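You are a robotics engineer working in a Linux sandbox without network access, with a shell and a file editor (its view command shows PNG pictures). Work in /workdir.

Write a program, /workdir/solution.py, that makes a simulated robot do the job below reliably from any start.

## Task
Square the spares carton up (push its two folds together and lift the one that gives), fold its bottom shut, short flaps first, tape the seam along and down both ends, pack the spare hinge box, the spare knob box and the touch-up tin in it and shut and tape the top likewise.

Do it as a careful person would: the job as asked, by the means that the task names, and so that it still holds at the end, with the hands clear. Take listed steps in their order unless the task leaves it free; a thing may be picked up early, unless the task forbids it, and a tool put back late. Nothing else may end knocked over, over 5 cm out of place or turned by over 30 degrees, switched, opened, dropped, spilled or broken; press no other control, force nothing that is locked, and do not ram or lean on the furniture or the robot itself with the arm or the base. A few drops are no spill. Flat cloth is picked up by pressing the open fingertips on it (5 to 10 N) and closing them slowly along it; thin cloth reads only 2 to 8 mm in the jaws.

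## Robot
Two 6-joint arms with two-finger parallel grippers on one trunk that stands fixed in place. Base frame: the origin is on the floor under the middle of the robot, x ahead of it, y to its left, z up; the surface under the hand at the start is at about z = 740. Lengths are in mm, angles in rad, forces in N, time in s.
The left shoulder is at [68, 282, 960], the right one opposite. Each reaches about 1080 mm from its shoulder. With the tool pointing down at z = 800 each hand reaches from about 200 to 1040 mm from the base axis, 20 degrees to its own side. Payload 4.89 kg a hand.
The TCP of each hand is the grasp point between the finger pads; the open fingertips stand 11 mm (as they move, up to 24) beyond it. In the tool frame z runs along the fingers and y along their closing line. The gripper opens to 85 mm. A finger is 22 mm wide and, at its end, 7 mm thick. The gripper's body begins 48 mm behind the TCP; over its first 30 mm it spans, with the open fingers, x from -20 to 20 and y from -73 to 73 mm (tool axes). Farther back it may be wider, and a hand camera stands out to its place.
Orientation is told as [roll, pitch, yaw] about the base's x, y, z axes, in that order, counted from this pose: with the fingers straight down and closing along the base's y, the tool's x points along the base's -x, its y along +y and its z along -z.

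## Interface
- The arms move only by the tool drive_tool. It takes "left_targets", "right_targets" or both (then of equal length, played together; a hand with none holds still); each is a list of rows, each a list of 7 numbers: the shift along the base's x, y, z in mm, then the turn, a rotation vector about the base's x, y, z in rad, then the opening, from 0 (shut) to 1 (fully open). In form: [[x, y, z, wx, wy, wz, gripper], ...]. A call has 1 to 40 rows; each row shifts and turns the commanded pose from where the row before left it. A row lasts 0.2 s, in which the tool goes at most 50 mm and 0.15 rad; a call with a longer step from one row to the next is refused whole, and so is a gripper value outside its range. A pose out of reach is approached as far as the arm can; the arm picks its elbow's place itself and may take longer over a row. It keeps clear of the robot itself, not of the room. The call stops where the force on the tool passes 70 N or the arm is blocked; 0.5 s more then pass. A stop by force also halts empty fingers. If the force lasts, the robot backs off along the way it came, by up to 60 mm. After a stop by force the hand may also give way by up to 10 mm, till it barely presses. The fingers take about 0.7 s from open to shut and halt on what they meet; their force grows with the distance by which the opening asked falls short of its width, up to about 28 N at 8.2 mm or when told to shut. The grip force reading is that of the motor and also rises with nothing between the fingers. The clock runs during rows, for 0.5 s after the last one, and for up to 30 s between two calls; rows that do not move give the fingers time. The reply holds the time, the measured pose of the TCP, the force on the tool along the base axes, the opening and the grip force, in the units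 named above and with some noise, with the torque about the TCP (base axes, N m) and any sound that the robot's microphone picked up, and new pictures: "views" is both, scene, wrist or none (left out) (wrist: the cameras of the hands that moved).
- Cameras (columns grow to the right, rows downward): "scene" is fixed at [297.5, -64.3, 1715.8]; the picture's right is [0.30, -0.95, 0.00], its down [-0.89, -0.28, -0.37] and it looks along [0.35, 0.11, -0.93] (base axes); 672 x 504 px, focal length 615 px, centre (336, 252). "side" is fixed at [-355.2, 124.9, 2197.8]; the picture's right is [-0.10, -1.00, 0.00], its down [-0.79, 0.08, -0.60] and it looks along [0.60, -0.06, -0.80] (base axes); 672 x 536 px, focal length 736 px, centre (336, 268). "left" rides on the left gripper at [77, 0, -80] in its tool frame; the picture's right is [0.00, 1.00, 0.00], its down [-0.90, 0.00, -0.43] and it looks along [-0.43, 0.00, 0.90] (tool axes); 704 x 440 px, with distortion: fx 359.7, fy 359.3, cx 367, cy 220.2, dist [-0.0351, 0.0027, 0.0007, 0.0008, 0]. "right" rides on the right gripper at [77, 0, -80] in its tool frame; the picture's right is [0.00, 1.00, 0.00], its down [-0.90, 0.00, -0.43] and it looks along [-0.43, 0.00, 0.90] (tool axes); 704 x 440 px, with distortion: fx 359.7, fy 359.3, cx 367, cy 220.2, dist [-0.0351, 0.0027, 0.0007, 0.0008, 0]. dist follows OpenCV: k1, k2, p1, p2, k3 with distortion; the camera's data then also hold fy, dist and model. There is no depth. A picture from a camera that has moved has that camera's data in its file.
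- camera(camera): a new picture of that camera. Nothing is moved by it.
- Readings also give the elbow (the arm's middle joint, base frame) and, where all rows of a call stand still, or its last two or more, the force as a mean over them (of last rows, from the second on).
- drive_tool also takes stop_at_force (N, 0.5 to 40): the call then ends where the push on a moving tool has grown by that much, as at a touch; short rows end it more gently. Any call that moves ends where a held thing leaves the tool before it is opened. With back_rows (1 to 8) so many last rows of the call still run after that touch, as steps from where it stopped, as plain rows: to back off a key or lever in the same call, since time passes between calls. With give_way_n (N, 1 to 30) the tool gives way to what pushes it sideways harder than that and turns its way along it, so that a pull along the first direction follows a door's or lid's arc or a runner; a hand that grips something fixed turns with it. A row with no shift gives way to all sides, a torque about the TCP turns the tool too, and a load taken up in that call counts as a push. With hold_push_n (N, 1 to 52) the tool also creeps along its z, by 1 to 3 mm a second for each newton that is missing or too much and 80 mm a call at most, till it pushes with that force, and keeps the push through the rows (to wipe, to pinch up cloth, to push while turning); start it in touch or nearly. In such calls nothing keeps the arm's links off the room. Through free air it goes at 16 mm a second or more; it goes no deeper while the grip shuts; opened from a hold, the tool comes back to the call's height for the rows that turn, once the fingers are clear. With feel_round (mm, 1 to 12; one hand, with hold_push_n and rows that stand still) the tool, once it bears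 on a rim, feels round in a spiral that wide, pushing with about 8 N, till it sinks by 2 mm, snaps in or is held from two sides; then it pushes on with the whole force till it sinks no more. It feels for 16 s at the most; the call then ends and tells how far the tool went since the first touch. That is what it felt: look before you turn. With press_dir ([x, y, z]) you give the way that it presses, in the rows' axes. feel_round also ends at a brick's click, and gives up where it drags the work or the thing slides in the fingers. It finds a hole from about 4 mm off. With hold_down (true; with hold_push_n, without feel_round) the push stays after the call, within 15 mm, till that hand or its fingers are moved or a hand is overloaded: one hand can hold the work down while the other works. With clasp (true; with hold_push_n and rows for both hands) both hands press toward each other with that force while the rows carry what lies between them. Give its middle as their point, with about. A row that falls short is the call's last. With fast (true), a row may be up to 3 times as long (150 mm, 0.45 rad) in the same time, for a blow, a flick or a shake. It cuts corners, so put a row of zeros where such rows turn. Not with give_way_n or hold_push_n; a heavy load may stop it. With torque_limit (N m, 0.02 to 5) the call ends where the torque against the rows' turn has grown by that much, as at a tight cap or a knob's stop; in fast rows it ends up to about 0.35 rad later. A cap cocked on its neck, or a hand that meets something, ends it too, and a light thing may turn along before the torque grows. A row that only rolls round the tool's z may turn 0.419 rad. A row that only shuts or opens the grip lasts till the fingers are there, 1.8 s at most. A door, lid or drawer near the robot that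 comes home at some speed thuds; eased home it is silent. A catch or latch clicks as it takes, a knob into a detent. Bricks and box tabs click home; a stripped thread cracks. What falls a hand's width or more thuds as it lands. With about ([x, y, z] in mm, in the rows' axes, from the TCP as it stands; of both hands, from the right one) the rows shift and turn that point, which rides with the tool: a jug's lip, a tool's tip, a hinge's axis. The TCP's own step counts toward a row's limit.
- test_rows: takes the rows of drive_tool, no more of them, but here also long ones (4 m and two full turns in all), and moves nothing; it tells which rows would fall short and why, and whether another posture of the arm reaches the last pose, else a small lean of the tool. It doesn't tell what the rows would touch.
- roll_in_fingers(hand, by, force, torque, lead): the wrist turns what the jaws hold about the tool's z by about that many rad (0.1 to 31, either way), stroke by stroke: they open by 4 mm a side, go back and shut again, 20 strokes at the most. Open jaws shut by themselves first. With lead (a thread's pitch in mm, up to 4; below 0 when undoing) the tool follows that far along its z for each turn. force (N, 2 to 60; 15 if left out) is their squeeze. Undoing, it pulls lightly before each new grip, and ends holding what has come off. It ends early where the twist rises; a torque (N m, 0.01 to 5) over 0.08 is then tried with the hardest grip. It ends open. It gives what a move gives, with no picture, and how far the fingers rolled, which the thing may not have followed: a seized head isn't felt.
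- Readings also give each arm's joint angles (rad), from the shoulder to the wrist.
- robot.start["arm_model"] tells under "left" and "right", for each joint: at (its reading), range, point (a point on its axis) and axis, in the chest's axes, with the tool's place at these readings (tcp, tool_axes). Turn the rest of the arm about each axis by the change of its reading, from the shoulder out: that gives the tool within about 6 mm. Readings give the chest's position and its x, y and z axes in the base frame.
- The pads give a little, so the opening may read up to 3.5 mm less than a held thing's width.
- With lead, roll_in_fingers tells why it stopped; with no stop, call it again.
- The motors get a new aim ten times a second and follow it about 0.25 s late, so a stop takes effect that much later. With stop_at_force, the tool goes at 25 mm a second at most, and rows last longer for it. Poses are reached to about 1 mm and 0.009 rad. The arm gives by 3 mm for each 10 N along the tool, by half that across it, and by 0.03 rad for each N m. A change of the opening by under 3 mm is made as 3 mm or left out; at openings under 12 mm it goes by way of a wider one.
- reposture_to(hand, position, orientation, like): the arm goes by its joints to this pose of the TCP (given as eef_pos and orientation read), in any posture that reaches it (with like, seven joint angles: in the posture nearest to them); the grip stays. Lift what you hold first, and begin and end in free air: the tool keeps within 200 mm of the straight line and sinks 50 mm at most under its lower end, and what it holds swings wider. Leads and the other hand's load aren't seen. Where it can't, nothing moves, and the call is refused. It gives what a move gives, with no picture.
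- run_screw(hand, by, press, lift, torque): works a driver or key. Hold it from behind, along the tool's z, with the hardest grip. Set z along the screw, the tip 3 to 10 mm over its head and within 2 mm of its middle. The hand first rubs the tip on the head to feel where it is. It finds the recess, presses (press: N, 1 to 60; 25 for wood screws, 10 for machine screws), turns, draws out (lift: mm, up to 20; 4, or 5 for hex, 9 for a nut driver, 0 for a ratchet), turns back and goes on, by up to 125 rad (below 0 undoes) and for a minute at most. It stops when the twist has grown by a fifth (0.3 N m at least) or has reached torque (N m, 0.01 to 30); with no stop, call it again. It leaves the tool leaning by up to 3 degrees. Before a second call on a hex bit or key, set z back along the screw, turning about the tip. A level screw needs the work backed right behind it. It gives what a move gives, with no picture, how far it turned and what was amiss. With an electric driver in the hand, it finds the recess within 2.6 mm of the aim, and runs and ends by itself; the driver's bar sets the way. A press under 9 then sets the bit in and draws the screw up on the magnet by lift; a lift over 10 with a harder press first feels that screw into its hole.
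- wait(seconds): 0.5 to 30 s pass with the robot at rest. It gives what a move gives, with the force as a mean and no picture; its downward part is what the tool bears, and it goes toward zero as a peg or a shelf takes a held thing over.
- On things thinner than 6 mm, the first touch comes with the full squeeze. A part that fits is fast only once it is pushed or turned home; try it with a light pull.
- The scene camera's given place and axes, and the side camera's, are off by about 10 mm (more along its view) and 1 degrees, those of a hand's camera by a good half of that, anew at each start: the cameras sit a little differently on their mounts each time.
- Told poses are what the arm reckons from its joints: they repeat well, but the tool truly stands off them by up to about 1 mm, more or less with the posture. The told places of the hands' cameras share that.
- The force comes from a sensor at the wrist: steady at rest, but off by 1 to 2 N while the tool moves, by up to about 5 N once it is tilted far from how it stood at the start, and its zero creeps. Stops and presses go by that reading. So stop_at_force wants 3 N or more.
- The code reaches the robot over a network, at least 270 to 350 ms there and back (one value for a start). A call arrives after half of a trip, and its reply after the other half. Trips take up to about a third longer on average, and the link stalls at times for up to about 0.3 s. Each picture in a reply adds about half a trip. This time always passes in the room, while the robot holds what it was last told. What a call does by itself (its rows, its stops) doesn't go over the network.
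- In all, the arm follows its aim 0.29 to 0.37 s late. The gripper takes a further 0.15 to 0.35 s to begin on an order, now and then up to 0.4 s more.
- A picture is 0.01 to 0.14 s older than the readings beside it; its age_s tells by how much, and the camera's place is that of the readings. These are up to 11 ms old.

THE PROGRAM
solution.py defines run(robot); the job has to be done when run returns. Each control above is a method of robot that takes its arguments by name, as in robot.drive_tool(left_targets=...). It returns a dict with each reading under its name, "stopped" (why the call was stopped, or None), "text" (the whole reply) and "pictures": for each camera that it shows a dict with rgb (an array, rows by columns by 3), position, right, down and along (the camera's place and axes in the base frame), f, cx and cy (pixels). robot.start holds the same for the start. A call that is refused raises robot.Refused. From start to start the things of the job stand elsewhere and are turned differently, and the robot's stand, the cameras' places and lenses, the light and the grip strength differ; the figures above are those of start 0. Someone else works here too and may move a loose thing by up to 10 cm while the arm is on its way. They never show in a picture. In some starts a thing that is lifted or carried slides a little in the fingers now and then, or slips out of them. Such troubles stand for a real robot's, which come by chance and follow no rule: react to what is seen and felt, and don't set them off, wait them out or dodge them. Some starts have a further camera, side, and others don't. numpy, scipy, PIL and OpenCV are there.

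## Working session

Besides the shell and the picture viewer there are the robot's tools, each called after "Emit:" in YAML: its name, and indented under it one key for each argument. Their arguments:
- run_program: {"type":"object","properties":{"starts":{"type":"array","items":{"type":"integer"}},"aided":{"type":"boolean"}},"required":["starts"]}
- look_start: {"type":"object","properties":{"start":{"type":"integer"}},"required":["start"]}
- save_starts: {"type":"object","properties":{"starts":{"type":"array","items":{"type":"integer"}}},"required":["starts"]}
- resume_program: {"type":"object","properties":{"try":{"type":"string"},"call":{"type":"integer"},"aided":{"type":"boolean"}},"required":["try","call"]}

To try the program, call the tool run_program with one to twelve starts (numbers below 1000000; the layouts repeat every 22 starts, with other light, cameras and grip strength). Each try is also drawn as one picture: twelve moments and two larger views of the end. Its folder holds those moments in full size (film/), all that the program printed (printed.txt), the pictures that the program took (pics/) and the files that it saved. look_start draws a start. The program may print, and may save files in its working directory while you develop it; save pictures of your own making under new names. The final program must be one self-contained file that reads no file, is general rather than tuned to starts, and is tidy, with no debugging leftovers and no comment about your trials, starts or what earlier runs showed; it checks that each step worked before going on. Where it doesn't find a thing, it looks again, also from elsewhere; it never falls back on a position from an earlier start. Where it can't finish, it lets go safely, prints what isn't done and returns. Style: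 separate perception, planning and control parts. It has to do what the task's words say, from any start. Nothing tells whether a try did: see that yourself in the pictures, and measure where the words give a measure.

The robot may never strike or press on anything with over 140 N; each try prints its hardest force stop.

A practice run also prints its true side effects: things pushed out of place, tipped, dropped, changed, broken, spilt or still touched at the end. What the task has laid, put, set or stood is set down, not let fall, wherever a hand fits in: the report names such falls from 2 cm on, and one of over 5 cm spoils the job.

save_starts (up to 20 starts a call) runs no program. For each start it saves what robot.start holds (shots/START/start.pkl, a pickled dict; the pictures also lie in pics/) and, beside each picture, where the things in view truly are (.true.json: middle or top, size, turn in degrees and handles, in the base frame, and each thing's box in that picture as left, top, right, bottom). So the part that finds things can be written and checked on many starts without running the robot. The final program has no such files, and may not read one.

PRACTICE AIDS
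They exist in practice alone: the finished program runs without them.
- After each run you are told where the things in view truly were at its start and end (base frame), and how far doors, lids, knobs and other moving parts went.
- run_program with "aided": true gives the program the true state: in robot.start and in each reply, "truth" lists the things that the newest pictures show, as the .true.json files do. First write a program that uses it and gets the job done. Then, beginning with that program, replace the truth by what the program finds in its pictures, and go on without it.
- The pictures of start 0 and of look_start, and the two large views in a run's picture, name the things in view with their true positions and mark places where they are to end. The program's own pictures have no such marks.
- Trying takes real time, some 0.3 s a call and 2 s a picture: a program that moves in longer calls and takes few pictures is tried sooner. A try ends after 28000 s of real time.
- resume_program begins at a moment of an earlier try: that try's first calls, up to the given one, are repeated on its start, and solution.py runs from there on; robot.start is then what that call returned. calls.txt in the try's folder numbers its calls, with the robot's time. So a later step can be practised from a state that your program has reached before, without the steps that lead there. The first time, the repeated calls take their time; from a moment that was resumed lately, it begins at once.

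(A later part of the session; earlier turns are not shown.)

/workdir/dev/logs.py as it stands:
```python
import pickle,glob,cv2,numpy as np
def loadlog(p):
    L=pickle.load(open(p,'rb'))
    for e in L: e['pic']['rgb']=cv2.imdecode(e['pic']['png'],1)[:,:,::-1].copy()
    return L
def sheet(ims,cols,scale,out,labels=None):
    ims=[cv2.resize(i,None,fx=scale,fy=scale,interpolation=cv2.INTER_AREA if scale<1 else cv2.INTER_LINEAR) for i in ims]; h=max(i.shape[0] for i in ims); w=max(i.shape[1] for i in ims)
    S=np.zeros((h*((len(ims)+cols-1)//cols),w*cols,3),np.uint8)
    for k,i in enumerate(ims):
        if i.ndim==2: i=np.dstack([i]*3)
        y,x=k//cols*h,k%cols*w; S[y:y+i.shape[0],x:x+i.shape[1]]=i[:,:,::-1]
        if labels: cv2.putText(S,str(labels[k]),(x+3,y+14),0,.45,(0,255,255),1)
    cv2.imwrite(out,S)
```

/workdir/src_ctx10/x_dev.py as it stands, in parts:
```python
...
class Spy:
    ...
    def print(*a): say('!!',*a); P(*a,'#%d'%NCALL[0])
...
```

Emit:
run_program:
  starts: [200,201,202,203,204,205,206,207,208,209]
  aided: false

```text
start 200: the program ran to its end; ended at 1342 s after 477 calls; force stops 0; side effects: none; picture: runs/051_start200/film.png
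truly, at the start (base frame, mm): spares carton middle [687.0, -130.0, 742.0], turned -31.0 degrees; spare hinge box middle [523.0, -9.0, 760.0], turned -38.0 degrees; spares carton inside top [664.0, -168.0, 828.0], turned -31.0 degrees; spare knob box middle [616.0, 71.0, 760.0], turned 77.0 degrees; touch-up tin middle [519.0, 134.0, 761.0], turned -81.0 degrees; spares carton front bottom flap middle [639.0, -210.0, 742.0], turned to 0.0 degrees (shut 90.0, open 0.0); spares carton left bottom flap middle [611.0, -189.0, 749.0], turned to 0.0 degrees (shut 90.0, open 0.0); spares carton back bottom flap middle [784.0, -299.0, 752.0], turned to 0.0 degrees (shut 90.0, open 0.0); spares carton left top flap middle [704.0, -35.0, 749.0], turned to 0.0 degrees (shut 90.0, open 0.0); spares carton right bottom flap middle [816.0, -313.0, 745.0], turned to -0.0 degrees (shut 90.0, open 0.0); spares carton left wall middle [657.0, -112.0, 749.0], turned to 2.0 degrees (shut 90.0, open 0.0); spares carton front top flap middle [736.0, -50.0, 742.0], turned to 0.0 degrees (shut 90.0, open 0.0); spares carton back wall middle [832.0, -218.0, 752.0], turned to 178.0 degrees (shut 90.0, open 0.0); spares carton right wall middle [863.0, -237.0, 745.0], turned to 2.0 degrees (shut 90.0, open 0.0)
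truly, at the end (base frame, mm): spares carton middle [646.0, -43.0, 792.0], turned -37.0 degrees; spare hinge box middle [573.0, -139.0, 763.0], turned -126.0 degrees; spares carton inside top [594.0, -113.0, 748.0], turned -37.0 degrees; spare knob box middle [574.0, -138.0, 803.0], turned 54.0 degrees; touch-up tin middle [623.0, -73.0, 764.0], turned -42.0 degrees
truly, parts that move: spares carton front bottom flap turns from 90 (shut) to 0 (open) degrees: 0 at the start, 0 to 90.3 on the way, 90 at the end; spares carton left bottom flap turns from 90 (shut) to 0 (open) degrees: 0 at the start, 0 to 164.9 on the way, 89.7 at the end; spares carton back bottom flap turns from 90 (shut) to 0 (open) degrees: 0 at the start, 0 to 90.3 on the way, 90 at the end; spares carton left top flap turns from 90 (shut) to 0 (open) degrees: 0 at the start, 0 to 165.6 on the way, 90.6 at the end; spares carton right bottom flap turns from 90 (shut) to 0 (open) degrees: -0 at the start, -0 to 163.7 on the way, 89.7 at the end; spares carton left wall turns from 90 (shut) to 0 (open) degrees: 2 at the start, 2 to 128.1 on the way, 89.4 at the end; spares carton front top flap turns from 90 (shut) to 0 (open) degrees: 0 at the start, 0 to 90.3 on the way, 90.3 at the end; spares carton back wall turns from 90 (shut) to 0 (open) degrees: 178 at the start, 51.9 to 178 on the way, 90.6 at the end
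The carton is packed, shut and taped.

start 201: the program ran to its end; ended at 1905 s after 674 calls; force stops 0; side effects: none; picture: runs/051_start201/film.png
truly, at the start (base frame, mm): spares carton middle [670.0, -300.0, 742.0], turned -45.0 degrees; spare hinge box middle [544.0, 25.0, 760.0], turned 167.0 degrees; spares carton inside top [639.0, -332.0, 828.0], turned -45.0 degrees; spare knob box middle [535.0, -149.0, 760.0], turned 44.0 degrees; touch-up tin middle [621.0, 141.0, 761.0], turned -90.0 degrees; spares carton left bottom flap middle [582.0, -339.0, 749.0], turned to 0.0 degrees (shut 90.0, open 0.0); spares carton front bottom flap middle [604.0, -367.0, 742.0], turned to 0.0 degrees (shut 90.0, open 0.0); spares carton left wall middle [645.0, -275.0, 749.0], turned to 2.0 degrees (shut 90.0, open 0.0); spares carton back bottom flap middle [724.0, -487.0, 752.0], turned to 0.0 degrees (shut 90.0, open 0.0); carton leaflet middle [882.0, -36.0, 873.0], turned -41.0 degrees; spares carton right bottom flap middle [751.0, -509.0, 745.0], turned to -0.0 degrees (shut 90.0, open 0.0); spares carton back wall middle [790.0, -421.0, 752.0], turned to 178.0 degrees (shut 90.0, open 0.0); spares carton left top flap middle [709.0, -212.0, 749.0], turned to 0.0 degrees (shut 90.0, open 0.0); spares carton right wall middle [815.0, -446.0, 745.0], turned to 2.0 degrees (shut 90.0, open 0.0); spares carton front top flap middle [737.0, -234.0, 742.0], turned to 0.0 degrees (shut 90.0, open 0.0)
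truly, at the end (base frame, mm): spares carton middle [641.0, -103.0, 792.0], turned -49.0 degrees; spare hinge box middle [555.0, -183.0, 763.0], turned 40.0 degrees; spares carton inside top [576.0, -161.0, 748.0], turned -49.0 degrees; spare knob box middle [554.0, -184.0, 803.0], turned -140.0 degrees; touch-up tin middle [620.0, -129.0, 764.0], turned 10.0 degrees; right bar cabinet top drawer middle [498.0, 643.0, 767.0], slid to 0.0 (shut 0.0, open 460.0)
truly, parts that move: spares carton left bottom flap turns from 90 (shut) to 0 (open) degrees: 0 at the start, 0 to 163.8 on the way, 89.7 at the end; spares carton front bottom flap turns from 90 (shut) to 0 (open) degrees: 0 at the start, 0 to 90.3 on the way, 90 at the end; spares carton left wall turns from 90 (shut) to 0 (open) degrees: 2 at the start, 2 to 127.2 on the way, 87.9 at the end; spares carton back bottom flap turns from 90 (shut) to 0 (open) degrees: 0 at the start, 0 to 90.3 on the way, 90 at the end; spares carton right bottom flap turns from 90 (shut) to 0 (open) degrees: -0 at the start, -0 to 163.5 on the way, 89.7 at the end; spares carton back wall turns from 90 (shut) to 0 (open) degrees: 178 at the start, 52.8 to 178 on the way, 92.1 at the end; spares carton left top flap turns from 90 (shut) to 0 (open) degrees: 0 at the start, -0.1 to 163 on the way, 90 at the end; spares carton right wall turns from 90 (shut) to 0 (open) degrees: 2 at the start, 2 to 127.2 on the way, 87.9 at the end
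Trouble in the step 'clear the working space': a held thing left the fingers.
Trouble in the step 'tape its bottom': the tape gun has slid in the fingers.
Trouble in the step 'tape its bottom': the tape gun has slid in the fingers.
Trouble in the step 'tape its bottom': the tape gun has slid in the fingers.
Trouble in letting go: the tape gun has to be taken anew.
Trouble in the step 'tape its top': the tape gun has slid in the fingers.
Trouble in letting go: the tape gun has to be taken anew.
The carton is packed, shut and taped.

start 202: the program ran to its end; ended at 1656 s after 584 calls; force stops 0; side effects: none; picture: runs/051_start202/film.png
truly, at the start (base frame, mm): spares carton middle [696.0, -202.0, 742.0], turned -45.0 degrees; spare hinge box middle [491.0, -148.0, 760.0], turned 142.0 degrees; spares carton inside top [665.0, -233.0, 828.0], turned -45.0 degrees; spare knob box middle [450.0, 24.0, 760.0], turned 103.0 degrees; touch-up tin middle [611.0, -47.0, 761.0], turned -93.0 degrees; spares carton front bottom flap middle [630.0, -268.0, 742.0], turned to 0.0 degrees (shut 90.0, open 0.0); spares carton left bottom flap middle [608.0, -240.0, 749.0], turned to 0.0 degrees (shut 90.0, open 0.0); spares carton back bottom flap middle [750.0, -388.0, 752.0], turned to 0.0 degrees (shut 90.0, open 0.0); spares carton left top flap middle [735.0, -113.0, 749.0], turned to 0.0 degrees (shut 90.0, open 0.0); spares carton right bottom flap middle [778.0, -410.0, 745.0], turned to -0.0 degrees (shut 90.0, open 0.0); spares carton left wall middle [672.0, -177.0, 749.0], turned to 2.0 degrees (shut 90.0, open 0.0); spares carton front top flap middle [763.0, -135.0, 742.0], turned to 0.0 degrees (shut 90.0, open 0.0); spares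 carton back wall middle [817.0, -322.0, 752.0], turned to 178.0 degrees (shut 90.0, open 0.0); carton leaflet middle [961.0, -57.0, 873.0], turned -45.0 degrees; spares carton back top flap middle [883.0, -255.0, 752.0], turned to 0.0 degrees (shut 90.0, open 0.0)
truly, at the end (base frame, mm): spares carton middle [648.0, -111.0, 792.0], turned -48.0 degrees; spare hinge box middle [559.0, -192.0, 763.0], turned 42.0 degrees; spares carton inside top [583.0, -168.0, 748.0], turned -48.0 degrees; spare knob box middle [557.0, -191.0, 803.0], turned 42.0 degrees; touch-up tin middle [622.0, -134.0, 764.0], turned -5.0 degrees; right bar cabinet top drawer middle [498.0, 643.0, 767.0], slid to 0.0 (shut 0.0, open 460.0)
truly, parts that move: spares carton front bottom flap turns from 90 (shut) to 0 (open) degrees: 0 at the start, 0 to 90.3 on the way, 90 at the end; spares carton left bottom flap turns from 90 (shut) to 0 (open) degrees: 0 at the start, 0 to 163.5 on the way, 89.7 at the end; spares carton back bottom flap turns from 90 (shut) to 0 (open) degrees: 0 at the start, 0 to 90.3 on the way, 90 at the end; spares carton left top flap turns from 90 (shut) to 0 (open) degrees: 0 at the start, 0 to 165.5 on the way, 90.3 at the end; spares carton right bottom flap turns from 90 (shut) to 0 (open) degrees: -0 at the start, -0 to 163.6 on the way, 89.7 at the end; spares carton left wall turns from 90 (shut) to 0 (open) degrees: 2 at the start, 2 to 128 on the way, 89.3 at the end; spares carton front top flap turns from 90 (shut) to 0 (open) degrees: 0 at the start, 0 to 90.3 on the way, 90.3 at the end; spares carton back wall turns from 90 (shut) to 0 (open) degrees: 178 at the start, 52 to 178 on the way, 90.7 at the end
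Trouble in the step 'clear the working space': a held thing left the fingers.
Trouble in the step 'tape its bottom': the tape is missing on the top.
Trouble in the step 'tape its bottom': the tape gun has slid in the fingers.
Trouble in letting go: the tape gun has to be taken anew.
The carton is packed, shut and taped.

start 203: the program ran to its end; ended at 1659 s after 585 calls; force stops 0; side effects: none; picture: runs/051_start203/film.png
truly, at the start (base frame, mm): spares carton middle [705.0, -119.0, 742.0], turned -41.0 degrees; spare hinge box middle [477.0, -70.0, 760.0], turned 45.0 degrees; spares carton inside top [676.0, -152.0, 828.0], turned -41.0 degrees; spare knob box middle [566.0, 0.0, 760.0], turned -49.0 degrees; touch-up tin middle [616.0, 100.0, 761.0], turned -163.0 degrees; spares carton front bottom flap middle [644.0, -190.0, 742.0], turned to 0.0 degrees (shut 90.0, open 0.0); spares carton left bottom flap middle [620.0, -164.0, 749.0], turned to 0.0 degrees (shut 90.0, open 0.0); spares carton back bottom flap middle [772.0, -301.0, 752.0], turned to 0.0 degrees (shut 90.0, open 0.0); spares carton right bottom flap middle [801.0, -321.0, 745.0], turned to -0.0 degrees (shut 90.0, open 0.0); spares carton left wall middle [678.0, -96.0, 749.0], turned to 2.0 degrees (shut 90.0, open 0.0); spares carton back wall middle [834.0, -230.0, 752.0], turned to 178.0 degrees (shut 90.0, open 0.0); spares carton left top flap middle [737.0, -28.0, 749.0], turned to 0.0 degrees (shut 90.0, open 0.0); spares carton right wall middle [860.0, -253.0, 745.0], turned to 2.0 degrees (shut 90.0, open 0.0); spares carton front top flap middle [766.0, -48.0, 742.0], turned to 0.0 degrees (shut 90.0, open 0.0); spares carton back top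 flap middle [895.0, -159.0, 752.0], turned to 0.0 degrees (shut 90.0, open 0.0); spares carton right top flap middle [919.0, -184.0, 745.0], turned to -0.0 degrees (shut 90.0, open 0.0)
truly, at the end (base frame, mm): spares carton middle [640.0, -34.0, 792.0], turned -36.0 degrees; spare hinge box middle [572.0, -129.0, 763.0], turned -127.0 degrees; spares carton inside top [589.0, -104.0, 748.0], turned -36.0 degrees; spare knob box middle [571.0, -132.0, 803.0], turned -127.0 degrees; touch-up tin middle [623.0, -62.0, 764.0], turned -124.0 degrees; right bar cabinet top drawer middle [533.0, 678.0, 767.0], slid to 0.0 (shut 0.0, open 460.0)
truly, parts that move: spares carton front bottom flap turns from 90 (shut) to 0 (open) degrees: 0 at the start, 0 to 90.3 on the way, 90 at the end; spares carton left bottom flap turns from 90 (shut) to 0 (open) degrees: 0 at the start, 0 to 164.2 on the way, 89.7 at the end; spares carton back bottom flap turns from 90 (shut) to 0 (open) degrees: 0 at the start, 0 to 90.3 on the way, 90 at the end; spares carton right bottom flap turns from 90 (shut) to 0 (open) degrees: -0 at the start, -0 to 164.3 on the way, 89.7 at the end; spares carton left wall turns from 90 (shut) to 0 (open) degrees: 2 at the start, 2 to 127.3 on the way, 88.4 at the end; spares carton back wall turns from 90 (shut) to 0 (open) degrees: 178 at the start, 52.7 to 178 on the way, 91.6 at the end; spares carton left top flap turns from 90 (shut) to 0 (open) degrees: 0 at the start, 0 to 163.6 on the way, 90 at the end; spares carton right wall turns from 90 (shut) to 0 (open) degrees: 2 at the start, 2 to 127.3 on the way, 88.4 at the end
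Trouble in the step 'clear the working space': a held thing left the fingers.
Trouble in the step 'pack the spare hinge box': the spare hinge box is not between the fingers.
Trouble in the step 'tape its top': a held thing left the fingers.
The carton is packed, shut and taped.

start 204: the program ran to its end; ended at 1299 s after 469 calls; force stops 0; side effects: none; picture: runs/051_start204/film.png
truly, at the start (base frame, mm): spares carton middle [646.0, -124.0, 742.0], turned -23.0 degrees; spare hinge box middle [476.0, 32.0, 760.0], turned -77.0 degrees; spares carton inside top [629.0, -165.0, 828.0], turned -23.0 degrees; spare knob box middle [616.0, 238.0, 760.0], turned 131.0 degrees; touch-up tin middle [740.0, 105.0, 761.0], turned 163.0 degrees; spares carton left bottom flap middle [578.0, -193.0, 749.0], turned to 0.0 degrees (shut 90.0, open 0.0); spares carton front bottom flap middle [609.0, -210.0, 742.0], turned to 0.0 degrees (shut 90.0, open 0.0); spares carton back bottom flap middle [765.0, -277.0, 752.0], turned to 0.0 degrees (shut 90.0, open 0.0); spares carton left wall middle [614.0, -110.0, 749.0], turned to 2.0 degrees (shut 90.0, open 0.0); spares carton left top flap middle [649.0, -27.0, 749.0], turned to 0.0 degrees (shut 90.0, open 0.0); spares carton back wall middle [802.0, -190.0, 752.0], turned to 178.0 degrees (shut 90.0, open 0.0); spares carton front top flap middle [683.0, -37.0, 742.0], turned to 0.0 degrees (shut 90.0, open 0.0); spares carton back top flap middle [839.0, -104.0, 752.0], turned to 0.0 degrees (shut 90.0, open 0.0)
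truly, at the end (base frame, mm): spares carton middle [652.0, 20.0, 792.0], turned -36.0 degrees; spare hinge box middle [581.0, -75.0, 763.0], turned -125.0 degrees; spares carton inside top [601.0, -50.0, 748.0], turned -36.0 degrees; spare knob box middle [581.0, -76.0, 803.0], turned 55.0 degrees; touch-up tin middle [631.0, -5.0, 764.0], turned -159.0 degrees
truly, parts that move: spares carton left bottom flap turns from 90 (shut) to 0 (open) degrees: 0 at the start, 0 to 162.9 on the way, 89.7 at the end; spares carton front bottom flap turns from 90 (shut) to 0 (open) degrees: 0 at the start, 0 to 90.3 on the way, 90 at the end; spares carton back bottom flap turns from 90 (shut) to 0 (open) degrees: 0 at the start, 0 to 90.3 on the way, 90 at the end; spares carton left wall turns from 90 (shut) to 0 (open) degrees: 2 at the start, 2 to 128.2 on the way, 89.4 at the end; spares carton left top flap turns from 90 (shut) to 0 (open) degrees: 0 at the start, 0 to 165.7 on the way, 90.1 at the end; spares carton back wall turns from 90 (shut) to 0 (open) degrees: 178 at the start, 51.8 to 178 on the way, 90.6 at the end; spares carton front top flap turns from 90 (shut) to 0 (open) degrees: 0 at the start, 0 to 90.3 on the way, 90.3 at the end; spares carton back top flap turns from 90 (shut) to 0 (open) degrees: 0 at the start, 0 to 90.3 on the way, 90.2 at the end
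The carton is packed, shut and taped.

start 205: the program ran to its end; ended at 1630 s after 569 calls; force stops 0; side effects: none; picture: runs/051_start205/film.png
truly, at the start (base frame, mm): spares carton middle [718.0, -85.0, 742.0], turned -66.0 degrees; spare hinge box middle [429.0, 63.0, 760.0], turned 24.0 degrees; spares carton inside top [678.0, -103.0, 828.0], turned -66.0 degrees; spare knob box middle [543.0, 98.0, 760.0], turned -50.0 degrees; touch-up tin middle [552.0, 228.0, 761.0], turned -160.0 degrees; spares carton back bottom flap middle [702.0, -279.0, 752.0], turned to 0.0 degrees (shut 90.0, open 0.0); spares carton back wall middle [788.0, -240.0, 752.0], turned to 178.0 degrees (shut 90.0, open 0.0); spares carton front bottom flap middle [633.0, -123.0, 742.0], turned to 0.0 degrees (shut 90.0, open 0.0); spares carton left bottom flap middle [622.0, -90.0, 749.0], turned to 0.0 degrees (shut 90.0, open 0.0); spares carton left wall middle [704.0, -53.0, 749.0], turned to 2.0 degrees (shut 90.0, open 0.0); spares carton back top flap middle [873.0, -202.0, 752.0], turned to 0.0 degrees (shut 90.0, open 0.0); spares carton front top flap middle [804.0, -47.0, 742.0], turned to 0.0 degrees (shut 90.0, open 0.0); spares carton left top flap middle [786.0, -16.0, 749.0], turned to 0.0 degrees (shut 90.0, open 0.0); carton leaflet middle [918.0, 128.0, 873.0], turned -45.0 degrees
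truly, at the end (base frame, mm): spares carton middle [664.0, 12.0, 792.0], turned -39.0 degrees; spare hinge box middle [593.0, -80.0, 763.0], turned -129.0 degrees; spares carton inside top [609.0, -56.0, 748.0], turned -39.0 degrees; spare knob box middle [589.0, -80.0, 803.0], turned 52.0 degrees; touch-up tin middle [639.0, -16.0, 764.0], turned -99.0 degrees
truly, parts that move: spares carton back bottom flap turns from 90 (shut) to 0 (open) degrees: 0 at the start, 0 to 90.3 on the way, 90 at the end; spares carton back wall turns from 90 (shut) to 0 (open) degrees: 178 at the start, 51.9 to 178 on the way, 92.1 at the end; spares carton front bottom flap turns from 90 (shut) to 0 (open) degrees: 0 at the start, 0 to 90.3 on the way, 90 at the end; spares carton left bottom flap turns from 90 (shut) to 0 (open) degrees: 0 at the start, 0 to 163.3 on the way, 89.7 at the end; spares carton left wall turns from 90 (shut) to 0 (open) degrees: 2 at the start, 2 to 128.1 on the way, 87.9 at the end; spares carton back top flap turns from 90 (shut) to 0 (open) degrees: 0 at the start, 0 to 90.3 on the way, 90.1 at the end; spares carton front top flap turns from 90 (shut) to 0 (open) degrees: 0 at the start, 0 to 90.3 on the way, 90.3 at the end; spares carton left top flap turns from 90 (shut) to 0 (open) degrees: 0 at the start, 0 to 165 on the way, 90 at the end
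Trouble in the step 'clear the working space': a held thing left the fingers.
Trouble in the step 'tape its bottom': the tape gun has slid in the fingers.
Trouble in letting go: a held thing left the fingers.
The carton is packed, shut and taped.

start 206: the program ran to its end; ended at 1347 s after 498 calls; force stops 0; side effects: none; picture: runs/051_start206/film.png
truly, at the start (base frame, mm): spares carton middle [732.0, -95.0, 742.0], turned -45.0 degrees; spare hinge box middle [530.0, 52.0, 760.0], turned -56.0 degrees; spares carton inside top [700.0, -127.0, 828.0], turned -45.0 degrees; spare knob box middle [651.0, 81.0, 760.0], turned -147.0 degrees; touch-up tin middle [402.0, 2.0, 761.0], turned -128.0 degrees; spares carton left bottom flap middle [643.0, -134.0, 749.0], turned to 0.0 degrees (shut 90.0, open 0.0); spares carton front bottom flap middle [666.0, -162.0, 742.0], turned to 0.0 degrees (shut 90.0, open 0.0); spares carton back bottom flap middle [786.0, -282.0, 752.0], turned to 0.0 degrees (shut 90.0, open 0.0); spares carton left wall middle [707.0, -71.0, 749.0], turned to 2.0 degrees (shut 90.0, open 0.0); spares carton left top flap middle [771.0, -7.0, 749.0], turned to 0.0 degrees (shut 90.0, open 0.0); spares carton back wall middle [852.0, -216.0, 752.0], turned to 178.0 degrees (shut 90.0, open 0.0); spares carton front top flap middle [798.0, -29.0, 742.0], turned to 0.0 degrees (shut 90.0, open 0.0); spares carton back top flap middle [918.0, -149.0, 752.0], turned to 0.0 degrees (shut 90.0, open 0.0)
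truly, at the end (base frame, mm): spares carton middle [653.0, 19.0, 792.0], turned -38.0 degrees; spare hinge box middle [582.0, -76.0, 763.0], turned -129.0 degrees; spares carton inside top [600.0, -49.0, 748.0], turned -38.0 degrees; spare knob box middle [583.0, -76.0, 803.0], turned 51.0 degrees; touch-up tin middle [637.0, -9.0, 764.0], turned -31.0 degrees
truly, parts that move: spares carton left bottom flap turns from 90 (shut) to 0 (open) degrees: 0 at the start, 0 to 163.5 on the way, 89.7 at the end; spares carton front bottom flap turns from 90 (shut) to 0 (open) degrees: 0 at the start, 0 to 90.3 on the way, 90 at the end; spares carton back bottom flap turns from 90 (shut) to 0 (open) degrees: 0 at the start, 0 to 90.3 on the way, 90 at the end; spares carton left wall turns from 90 (shut) to 0 (open) degrees: 2 at the start, 2 to 128.2 on the way, 88.1 at the end; spares carton left top flap turns from 90 (shut) to 0 (open) degrees: 0 at the start, 0 to 162.9 on the way, 90 at the end; spares carton back wall turns from 90 (shut) to 0 (open) degrees: 178 at the start, 51.8 to 178 on the way, 91.9 at the end; spares carton front top flap turns from 90 (shut) to 0 (open) degrees: 0 at the start, 0 to 90.3 on the way, 90.3 at the end; spares carton back top flap turns from 90 (shut) to 0 (open) degrees: 0 at the start, 0 to 90.3 on the way, 90.1 at the end
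Trouble in the step 'pack the touch-up tin': the touch-up tin is not between the fingers.
The carton is packed, shut and taped.

start 207: the program ran to its end; ended at 1336 s after 483 calls; force stops 0; side effects: none; picture: runs/051_start207/film.png
truly, at the start (base frame, mm): spares carton middle [716.0, -197.0, 742.0], turned -33.0 degrees; spare hinge box middle [441.0, -56.0, 760.0], turned -58.0 degrees; spares carton inside top [692.0, -234.0, 828.0], turned -33.0 degrees; spare knob box middle [584.0, 102.0, 760.0], turned -138.0 degrees; touch-up tin middle [586.0, -25.0, 761.0], turned 19.0 degrees; spares carton back bottom flap middle [807.0, -369.0, 752.0], turned to 0.0 degrees (shut 90.0, open 0.0); spares carton front bottom flap middle [665.0, -276.0, 742.0], turned to 0.0 degrees (shut 90.0, open 0.0); spares carton left bottom flap middle [638.0, -253.0, 749.0], turned to 0.0 degrees (shut 90.0, open 0.0); spares carton back wall middle [858.0, -290.0, 752.0], turned to 178.0 degrees (shut 90.0, open 0.0); spares carton left top flap middle [736.0, -103.0, 749.0], turned to 0.0 degrees (shut 90.0, open 0.0); spares carton left wall middle [687.0, -178.0, 749.0], turned to 2.0 degrees (shut 90.0, open 0.0); spares carton front top flap middle [768.0, -119.0, 742.0], turned to 0.0 degrees (shut 90.0, open 0.0); spares carton back top flap middle [910.0, -212.0, 752.0], turned to 0.0 degrees (shut 90.0, open 0.0)
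truly, at the end (base frame, mm): spares carton middle [643.0, -38.0, 792.0], turned -36.0 degrees; spares carton inside top [591.0, -108.0, 748.0], turned -36.0 degrees; spare knob box middle [573.0, -132.0, 803.0], turned 53.0 degrees; touch-up tin middle [624.0, -64.0, 764.0], turned 116.0 degrees; right bar cabinet top drawer middle [533.0, 678.0, 767.0], slid to 0.0 (shut 0.0, open 460.0)
truly, parts that move: spares carton back bottom flap turns from 90 (shut) to 0 (open) degrees: 0 at the start, 0 to 90.3 on the way, 90 at the end; spares carton front bottom flap turns from 90 (shut) to 0 (open) degrees: 0 at the start, 0 to 90.3 on the way, 90 at the end; spares carton left bottom flap turns from 90 (shut) to 0 (open) degrees: 0 at the start, 0 to 164.8 on the way, 89.7 at the end; spares carton back wall turns from 90 (shut) to 0 (open) degrees: 178 at the start, 52.5 to 178 on the way, 90.7 at the end; spares carton left top flap turns from 90 (shut) to 0 (open) degrees: 0 at the start, 0 to 163.9 on the way, 90 at the end; spares carton left wall turns from 90 (shut) to 0 (open) degrees: 2 at the start, 2 to 127.5 on the way, 89.3 at the end; spares carton front top flap turns from 90 (shut) to 0 (open) degrees: 0 at the start, 0 to 90.3 on the way, 90.3 at the end; spares carton back top flap turns from 90 (shut) to 0 (open) degrees: 0 at the start, -0.1 to 90.3 on the way, 90.2 at the end
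The carton is packed, shut and taped.

start 208: the program ran to its end; ended at 1804 s after 621 calls; force stops 0; side effects: none; picture: runs/051_start208/film.png
truly, at the start (base frame, mm): spares carton middle [739.0, -117.0, 742.0], turned -64.0 degrees; spare hinge box middle [398.0, -10.0, 760.0], turned -178.0 degrees; spares carton inside top [699.0, -137.0, 828.0], turned -64.0 degrees; spare knob box middle [488.0, -85.0, 760.0], turned -174.0 degrees; touch-up tin middle [607.0, 209.0, 761.0], turned -160.0 degrees; spares carton back bottom flap middle [728.0, -311.0, 752.0], turned to 0.0 degrees (shut 90.0, open 0.0); spares carton right bottom flap middle [747.0, -341.0, 745.0], turned to -0.0 degrees (shut 90.0, open 0.0); spares carton front bottom flap middle [655.0, -158.0, 742.0], turned to 0.0 degrees (shut 90.0, open 0.0); spares carton left bottom flap middle [643.0, -125.0, 749.0], turned to 0.0 degrees (shut 90.0, open 0.0); spares carton back wall middle [813.0, -270.0, 752.0], turned to 178.0 degrees (shut 90.0, open 0.0); spares carton right wall middle [828.0, -302.0, 745.0], turned to 2.0 degrees (shut 90.0, open 0.0); carton leaflet middle [951.0, 38.0, 873.0], turned -52.0 degrees; spares carton left top flap middle [805.0, -47.0, 749.0], turned to 0.0 degrees (shut 90.0, open 0.0); spares carton left wall middle [724.0, -86.0, 749.0], turned to 2.0 degrees (shut 90.0, open 0.0); spares carton front top flap middle [824.0, -77.0, 742.0], turned to 0.0 degrees (shut 90.0, open 0.0); spares carton back top flap middle [897.0, -230.0, 752.0], turned to 0.0 degrees (shut 90.0, open 0.0)
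truly, at the end (base frame, mm): spares carton middle [658.0, -49.0, 792.0], turned -46.0 degrees; spare hinge box middle [572.0, -132.0, 763.0], turned 44.0 degrees; spares carton inside top [595.0, -109.0, 748.0], turned -46.0 degrees; spare knob box middle [568.0, -134.0, 803.0], turned 45.0 degrees; touch-up tin middle [631.0, -73.0, 764.0], turned 130.0 degrees
truly, parts that move: spares carton back bottom flap turns from 90 (shut) to 0 (open) degrees: 0 at the start, 0 to 90.3 on the way, 90 at the end; spares carton right bottom flap turns from 90 (shut) to 0 (open) degrees: -0 at the start, -0 to 165.2 on the way, 89.7 at the end; spares carton front bottom flap turns from 90 (shut) to 0 (open) degrees: 0 at the start, 0 to 90.3 on the way, 90 at the end; spares carton left bottom flap turns from 90 (shut) to 0 (open) degrees: 0 at the start, 0 to 161.8 on the way, 89.7 at the end; spares carton back wall turns from 90 (shut) to 0 (open) degrees: 178 at the start, 52 to 178 on the way, 90.5 at the end; spares carton right wall turns from 90 (shut) to 0 (open) degrees: 2 at the start, 2 to 128 on the way, 89.5 at the end; spares carton left top flap turns from 90 (shut) to 0 (open) degrees: 0 at the start, 0 to 165.3 on the way, 90.5 at the end; spares carton left wall turns from 90 (shut) to 0 (open) degrees: 2 at the start, 2 to 128 on the way, 89.5 at the end
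Trouble in the step 'pack the touch-up tin': a held thing left the fingers.
Trouble in the step 'tape its top': the tape gun has slid in the fingers.
Trouble in letting go: the tape gun has to be taken anew.
The carton is packed, shut and taped.

start 209: the program ran to its end; ended at 1389 s after 507 calls; force stops 0; side effects: none; picture: runs/051_start209/film.png
truly, at the start (base frame, mm): spares carton middle [661.0, -95.0, 742.0], turned -45.0 degrees; spare hinge box middle [368.0, -16.0, 760.0], turned 152.0 degrees; spares carton inside top [630.0, -127.0, 828.0], turned -45.0 degrees; spare knob box middle [409.0, 112.0, 760.0], turned 24.0 degrees; touch-up tin middle [564.0, 195.0, 761.0], turned 140.0 degrees; spares carton back bottom flap middle [715.0, -282.0, 752.0], turned to 0.0 degrees (shut 90.0, open 0.0); spares carton back wall middle [781.0, -216.0, 752.0], turned to 178.0 degrees (shut 90.0, open 0.0); spares carton front bottom flap middle [595.0, -162.0, 742.0], turned to 0.0 degrees (shut 90.0, open 0.0); spares carton left bottom flap middle [573.0, -134.0, 749.0], turned to 0.0 degrees (shut 90.0, open 0.0); spares carton back top flap middle [848.0, -149.0, 752.0], turned to 0.0 degrees (shut 90.0, open 0.0); spares carton left wall middle [636.0, -71.0, 749.0], turned to 2.0 degrees (shut 90.0, open 0.0); spares carton front top flap middle [727.0, -29.0, 742.0], turned to 0.0 degrees (shut 90.0, open 0.0); spares carton left top flap middle [700.0, -7.0, 749.0], turned to 0.0 degrees (shut 90.0, open 0.0); red tape gun middle [976.0, -397.0, 769.0], turned 55.0 degrees; carton leaflet middle [925.0, 49.0, 873.0], turned -45.0 degrees
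truly, at the end (base frame, mm): spares carton middle [643.0, -35.0, 792.0], turned -38.0 degrees; spare hinge box middle [572.0, -129.0, 763.0], turned 52.0 degrees; spares carton inside top [590.0, -104.0, 748.0], turned -38.0 degrees; spare knob box middle [571.0, -128.0, 803.0], turned -128.0 degrees; touch-up tin middle [619.0, -62.0, 764.0], turned 178.0 degrees
truly, parts that move: spares carton back bottom flap turns from 90 (shut) to 0 (open) degrees: 0 at the start, 0 to 90.3 on the way, 90 at the end; spares carton back wall turns from 90 (shut) to 0 (open) degrees: 178 at the start, 51.9 to 178 on the way, 90.8 at the end; spares carton front bottom flap turns from 90 (shut) to 0 (open) degrees: 0 at the start, 0 to 90.3 on the way, 90 at the end; spares carton left bottom flap turns from 90 (shut) to 0 (open) degrees: 0 at the start, 0 to 164.2 on the way, 89.7 at the end; spares carton back top flap turns from 90 (shut) to 0 (open) degrees: 0 at the start, 0 to 90.3 on the way, 90.2 at the end; spares carton left wall turns from 90 (shut) to 0 (open) degrees: 2 at the start, 2 to 128.1 on the way, 89.2 at the end; spares carton front top flap turns from 90 (shut) to 0 (open) degrees: 0 at the start, 0 to 90.3 on the way, 90.3 at the end; spares carton left top flap turns from 90 (shut) to 0 (open) degrees: 0 at the start, 0 to 163.5 on the way, 90 at the end
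Trouble in the step 'clear the working space': a hand met something on its way in.
The carton is packed, shut and taped.
```

```bash
cd /workdir; ls runs/051_start202 runs/051_start202/film; ls runs/051_start202/pics | tail -8; python3 -c "
import cv2
print(cv2.imread('runs/051_start202/film.png').shape)"
```

```text
runs/051_start202:
calls.txt
film
film.png
pics
printed.txt
solution.py

runs/051_start202/film:
00_0s.png
01_36s.png
02_95s.png
03_176s.png
04_252s.png
05_360s.png
06_580s.png
07_801s.png
08_991s.png
09_1159s.png
10_1427s.png
11_1656s.png
630_right.json
630_right.png
638_right.json
638_right.png
640_left.json
640_left.png
641_right.json
641_right.png
(1000, 1280, 3)
```

View /workdir/runs/051_start202/film.png

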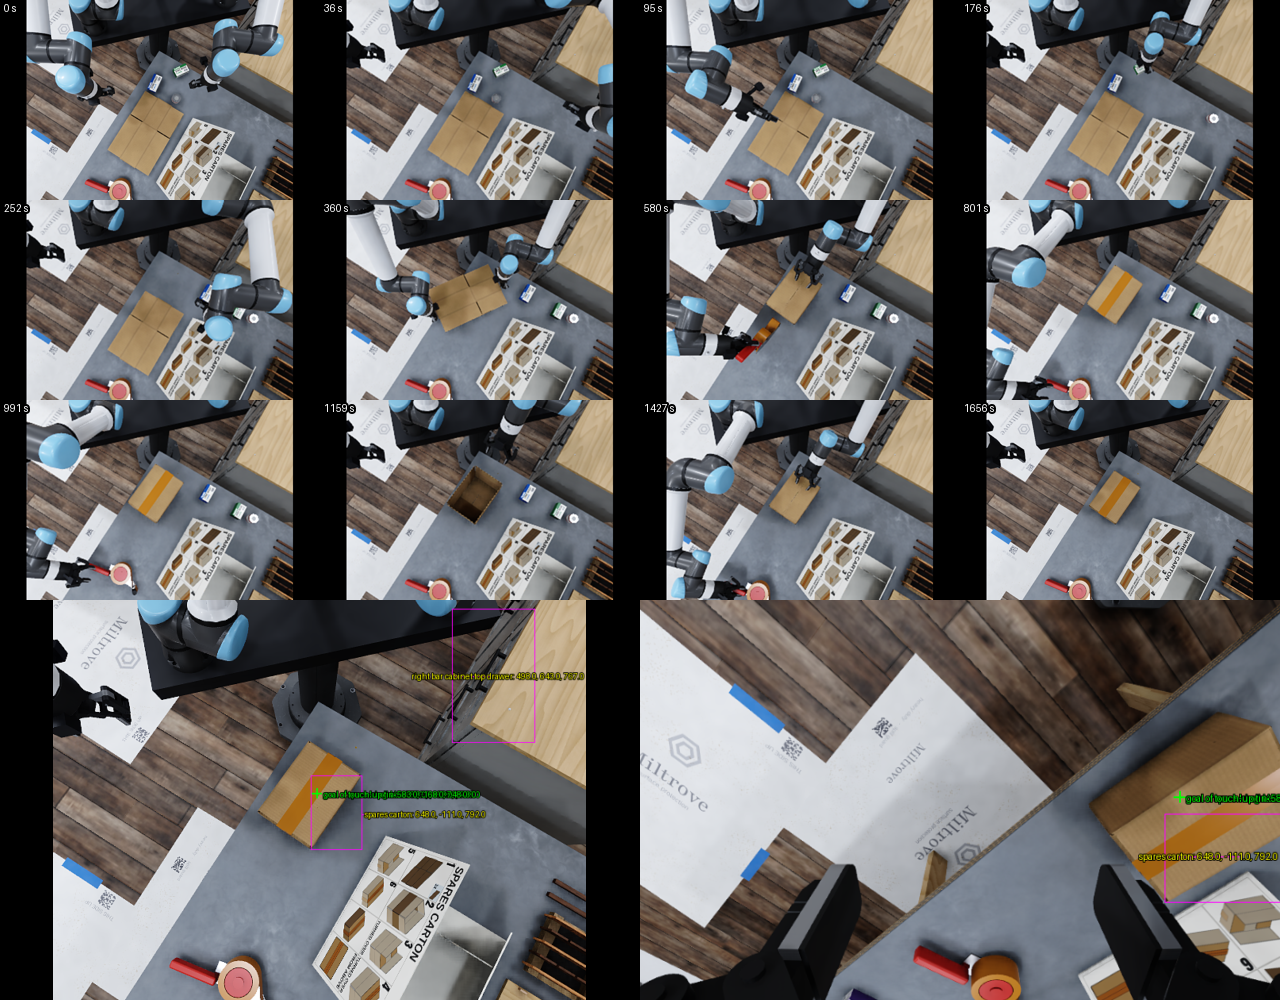

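```bash
cd /workdir; sed -n 1,6p runs/051_start202/calls.txt | cut -c1-200; grep -c . runs/051_start202/calls.txt; grep -n camera runs/051_start202/calls.txt | sed -n 20,70p | cut -c1-100; ls runs/051_start202/pics/*.png | xargs -n1 basename | tr '\n' ' '; cat runs/051_start202/printed.txt
```

```text
1 1.7 s drive_tool
2 6.6 s drive_tool
3 7.0 s camera
4 13.8 s drive_tool
5 14.1 s camera
6 16.8 s drive_tool
584
52:52 166.9 s camera
63:63 194.0 s camera
65:65 199.9 s camera
74:74 226.3 s camera
76:76 231.1 s camera
78:78 238.2 s camera
80:80 241.9 s camera
82:82 252.7 s camera
85:85 265.4 s camera
87:87 270.6 s camera
89:89 274.3 s camera
92:92 291.0 s camera
94:94 295.4 s camera
96:96 303.9 s camera
98:98 307.7 s camera
100:100 316.4 s camera
108:108 348.2 s camera
125:125 399.7 s camera
126:126 400.2 s camera
138:138 437.0 s camera
139:139 437.5 s camera
151:151 465.7 s camera
152:152 466.2 s camera
165:165 511.5 s camera
166:166 512.0 s camera
169:169 528.0 s camera
174:174 545.8 s camera
180:180 561.1 s camera
184:184 578.5 s camera
261:261 745.0 s camera
270:270 774.9 s camera
272:272 784.7 s camera
273:273 785.2 s camera
276:276 801.6 s camera
281:281 819.2 s camera
287:287 834.4 s camera
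291:291 851.8 s camera
295:295 860.5 s camera
323:323 926.0 s camera
326:326 941.4 s camera
328:328 944.3 s camera
330:330 951.5 s camera
332:332 959.2 s camera
334:334 974.8 s camera
335:335 975.3 s camera
338:338 991.4 s camera
342:342 1002.6 s camera
348:348 1016.9 s camera
350:350 1026.6 s camera
351:351 1027.1 s camera
364:364 1055.8 s camera
000_left.png 000_right.png 000_scene.png 000_side.png 004_scene.png 007_left.png 009_left.png 012_left.png 015_left.png 018_left.png 021_left.png 023_left.png 026_left.png 028_left.png 031_left.png 036_right.png 038_right.png 041_right.png 044_right.png 046_right.png 049_right.png 053_left.png 067_left.png 070_left.png 083_left.png 086_left.png 097_left.png 099_left.png 101_left.png 104_left.png 107_left.png 110_left.png 113_left.png 115_left.png 119_left.png 121_left.png 124_left.png 126_left.png 128_left.png 138_left.png 157_left.png 158_right.png 172_left.png 173_right.png 186_left.png 187_right.png 201_left.png 202_right.png 206_right.png 211_left.png 218_right.png 222_right.png 304_right.png 314_right.png 316_left.png 317_right.png 321_right.png 326_left.png 332_right.png 337_right.png 341_right.png 370_left.png 374_right.png 376_right.png 378_right.png 380_right.png 382_left.png 383_right.png 387_right.png 391_right.png 397_right.png 399_left.png 400_right.png 414_left.png 415_right.png 428_left.png 429_right.png 442_left.png 443_right.png 456_left.png 457_right.png 461_left.png 474_left.png 477_left.png 478_right.png 482_left.png 495_left.png 498_left.png 499_right.png 503_left.png 516_left.png 519_left.png 520_right.png 534_left.png 535_right.png 538_right.png 543_left.png 551_right.png 555_right.png 630_right.png 638_right.png 640_left.png 641_right.png Trouble in the step 'clear the working space': a held thing left the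 fingers.
Trouble in the step 'tape its bottom': the tape is missing on the top.
Trouble in the step 'tape its bottom': the tape gun has slid in the fingers.
Trouble in letting go: the tape gun has to be taken anew.
The carton is packed, shut and taped.
```

```bash
cd /workdir; cat > dev/ends.py <<'EOF'
# sheet of the last left/right pictures (both ends of the taped top) and the last film frame of each run
import sys,glob,cv2,numpy as np
exec(open('/workdir/dev/logs.py').read())
ims=[];lab=[]
for r in sys.argv[1:]:
    d='/workdir/runs/'+r; ps=sorted(glob.glob(d+'/pics/*.png'),key=lambda p:int(p.split('/')[-1].split('_')[0]))
    l=[p for p in ps if p.endswith('left.png')][-1]; rr=[p for p in ps if p.endswith('right.png')][-1]
    for p in (l,rr): ims.append(cv2.imread(p)[:340,150:560,::-1]); lab.append(r[-3:]+' '+p.split('/')[-1])
    f=sorted(glob.glob(d+'/film/*.png')); a,b=[cv2.imread(x) for x in (f[0],f[-1])]
    ims.append(cv2.resize(cv2.addWeighted(a,.35,b,.65,0),(410,340),interpolation=cv2.INTER_AREA)[:,:,::-1]); lab.append('end over start')
sheet(ims,6,0.8,'/workdir/v/a.png',lab)
EOF
python3 dev/ends.py 051_start20{0,1,2,3,4,5,6,7,8,9}
```

```text
(no output)
```

View /workdir/v/a.png

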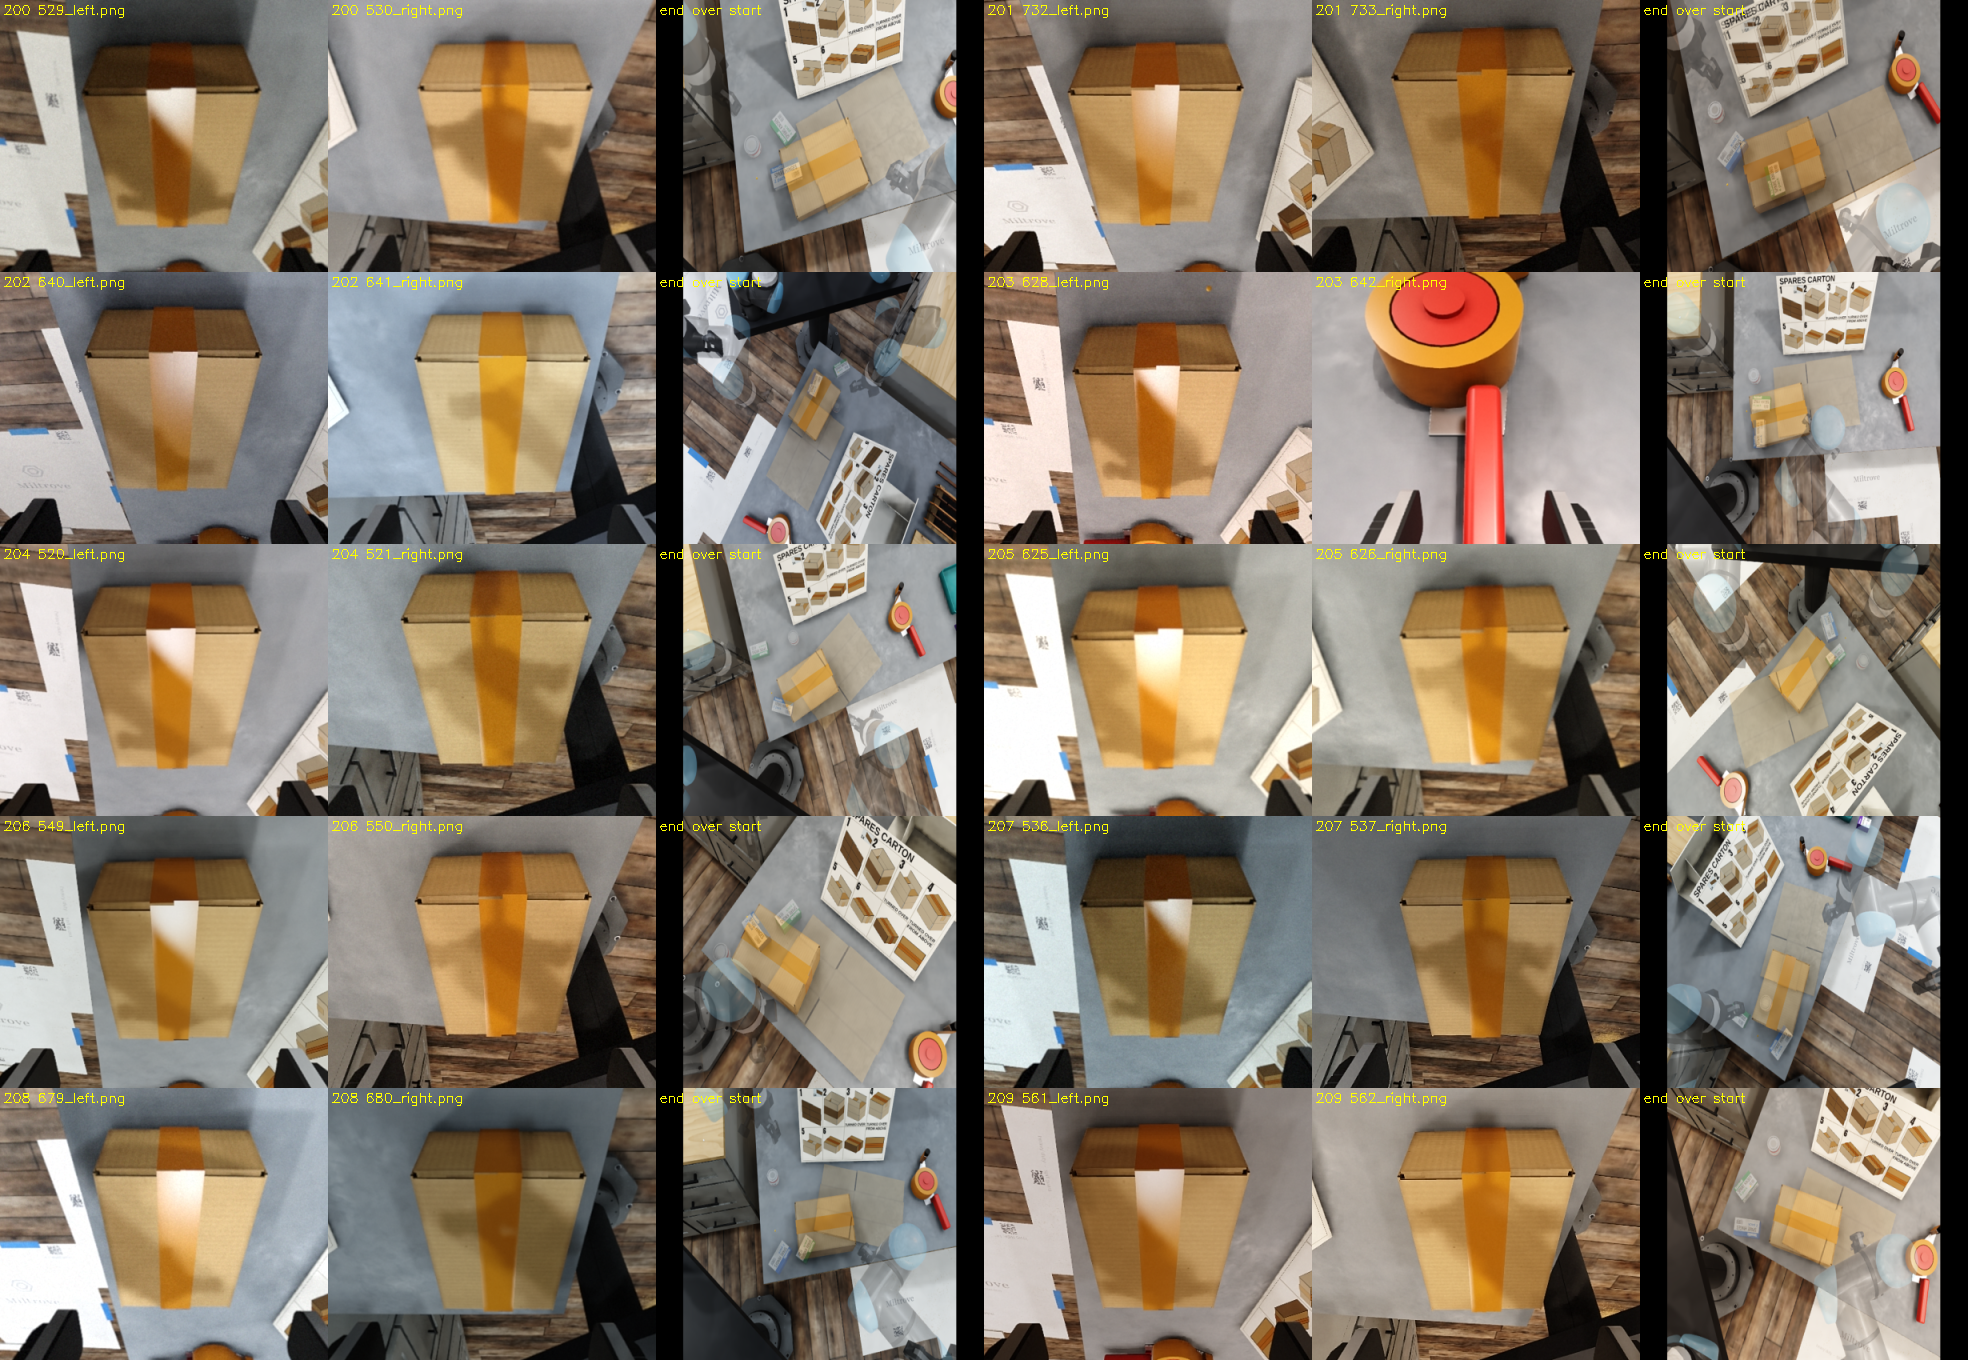

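```bash
cd /workdir; cat > dev/pairs.py <<'EOF'
# all (left,right) picture pairs of a tidy run
import glob,cv2,numpy as np,json
def pics(r): return sorted(glob.glob('/workdir/runs/'+r+'/pics/*.png'),key=lambda p:(int(p.split('/')[-1].split('_')[0]),p))
def num(p): return int(p.split('/')[-1].split('_')[0])
def pairs(r):
    ps=pics(r); return [(a,b) for a,b in zip(ps,ps[1:]) if a.endswith('left.png') and b.endswith('right.png') and num(b)==num(a)+1]
def load(p):
    d=json.load(open(p[:-3]+'json')); d['rgb']=cv2.imread(p)[:,:,::-1].copy(); return d
EOF
cat > /tmp/t43.py <<'EOF'
exec(open('/workdir/dev/logs.py').read()); exec(open('/workdir/dev/pairs.py').read())
ims=[];lab=[]
for k in range(200,210):
    r='051_start%d'%k
    for a,b in pairs(r)[4:7 if k==202 else 5]:
        for p in (a,b): ims.append(cv2.imread(p)[:340,150:560,::-1]); lab.append(r[-3:]+' '+p.split('/')[-1])
sheet(ims,6,0.8,'/workdir/v/a.png',lab)
EOF
python3 /tmp/t43.py
```

```text
(no output)
```

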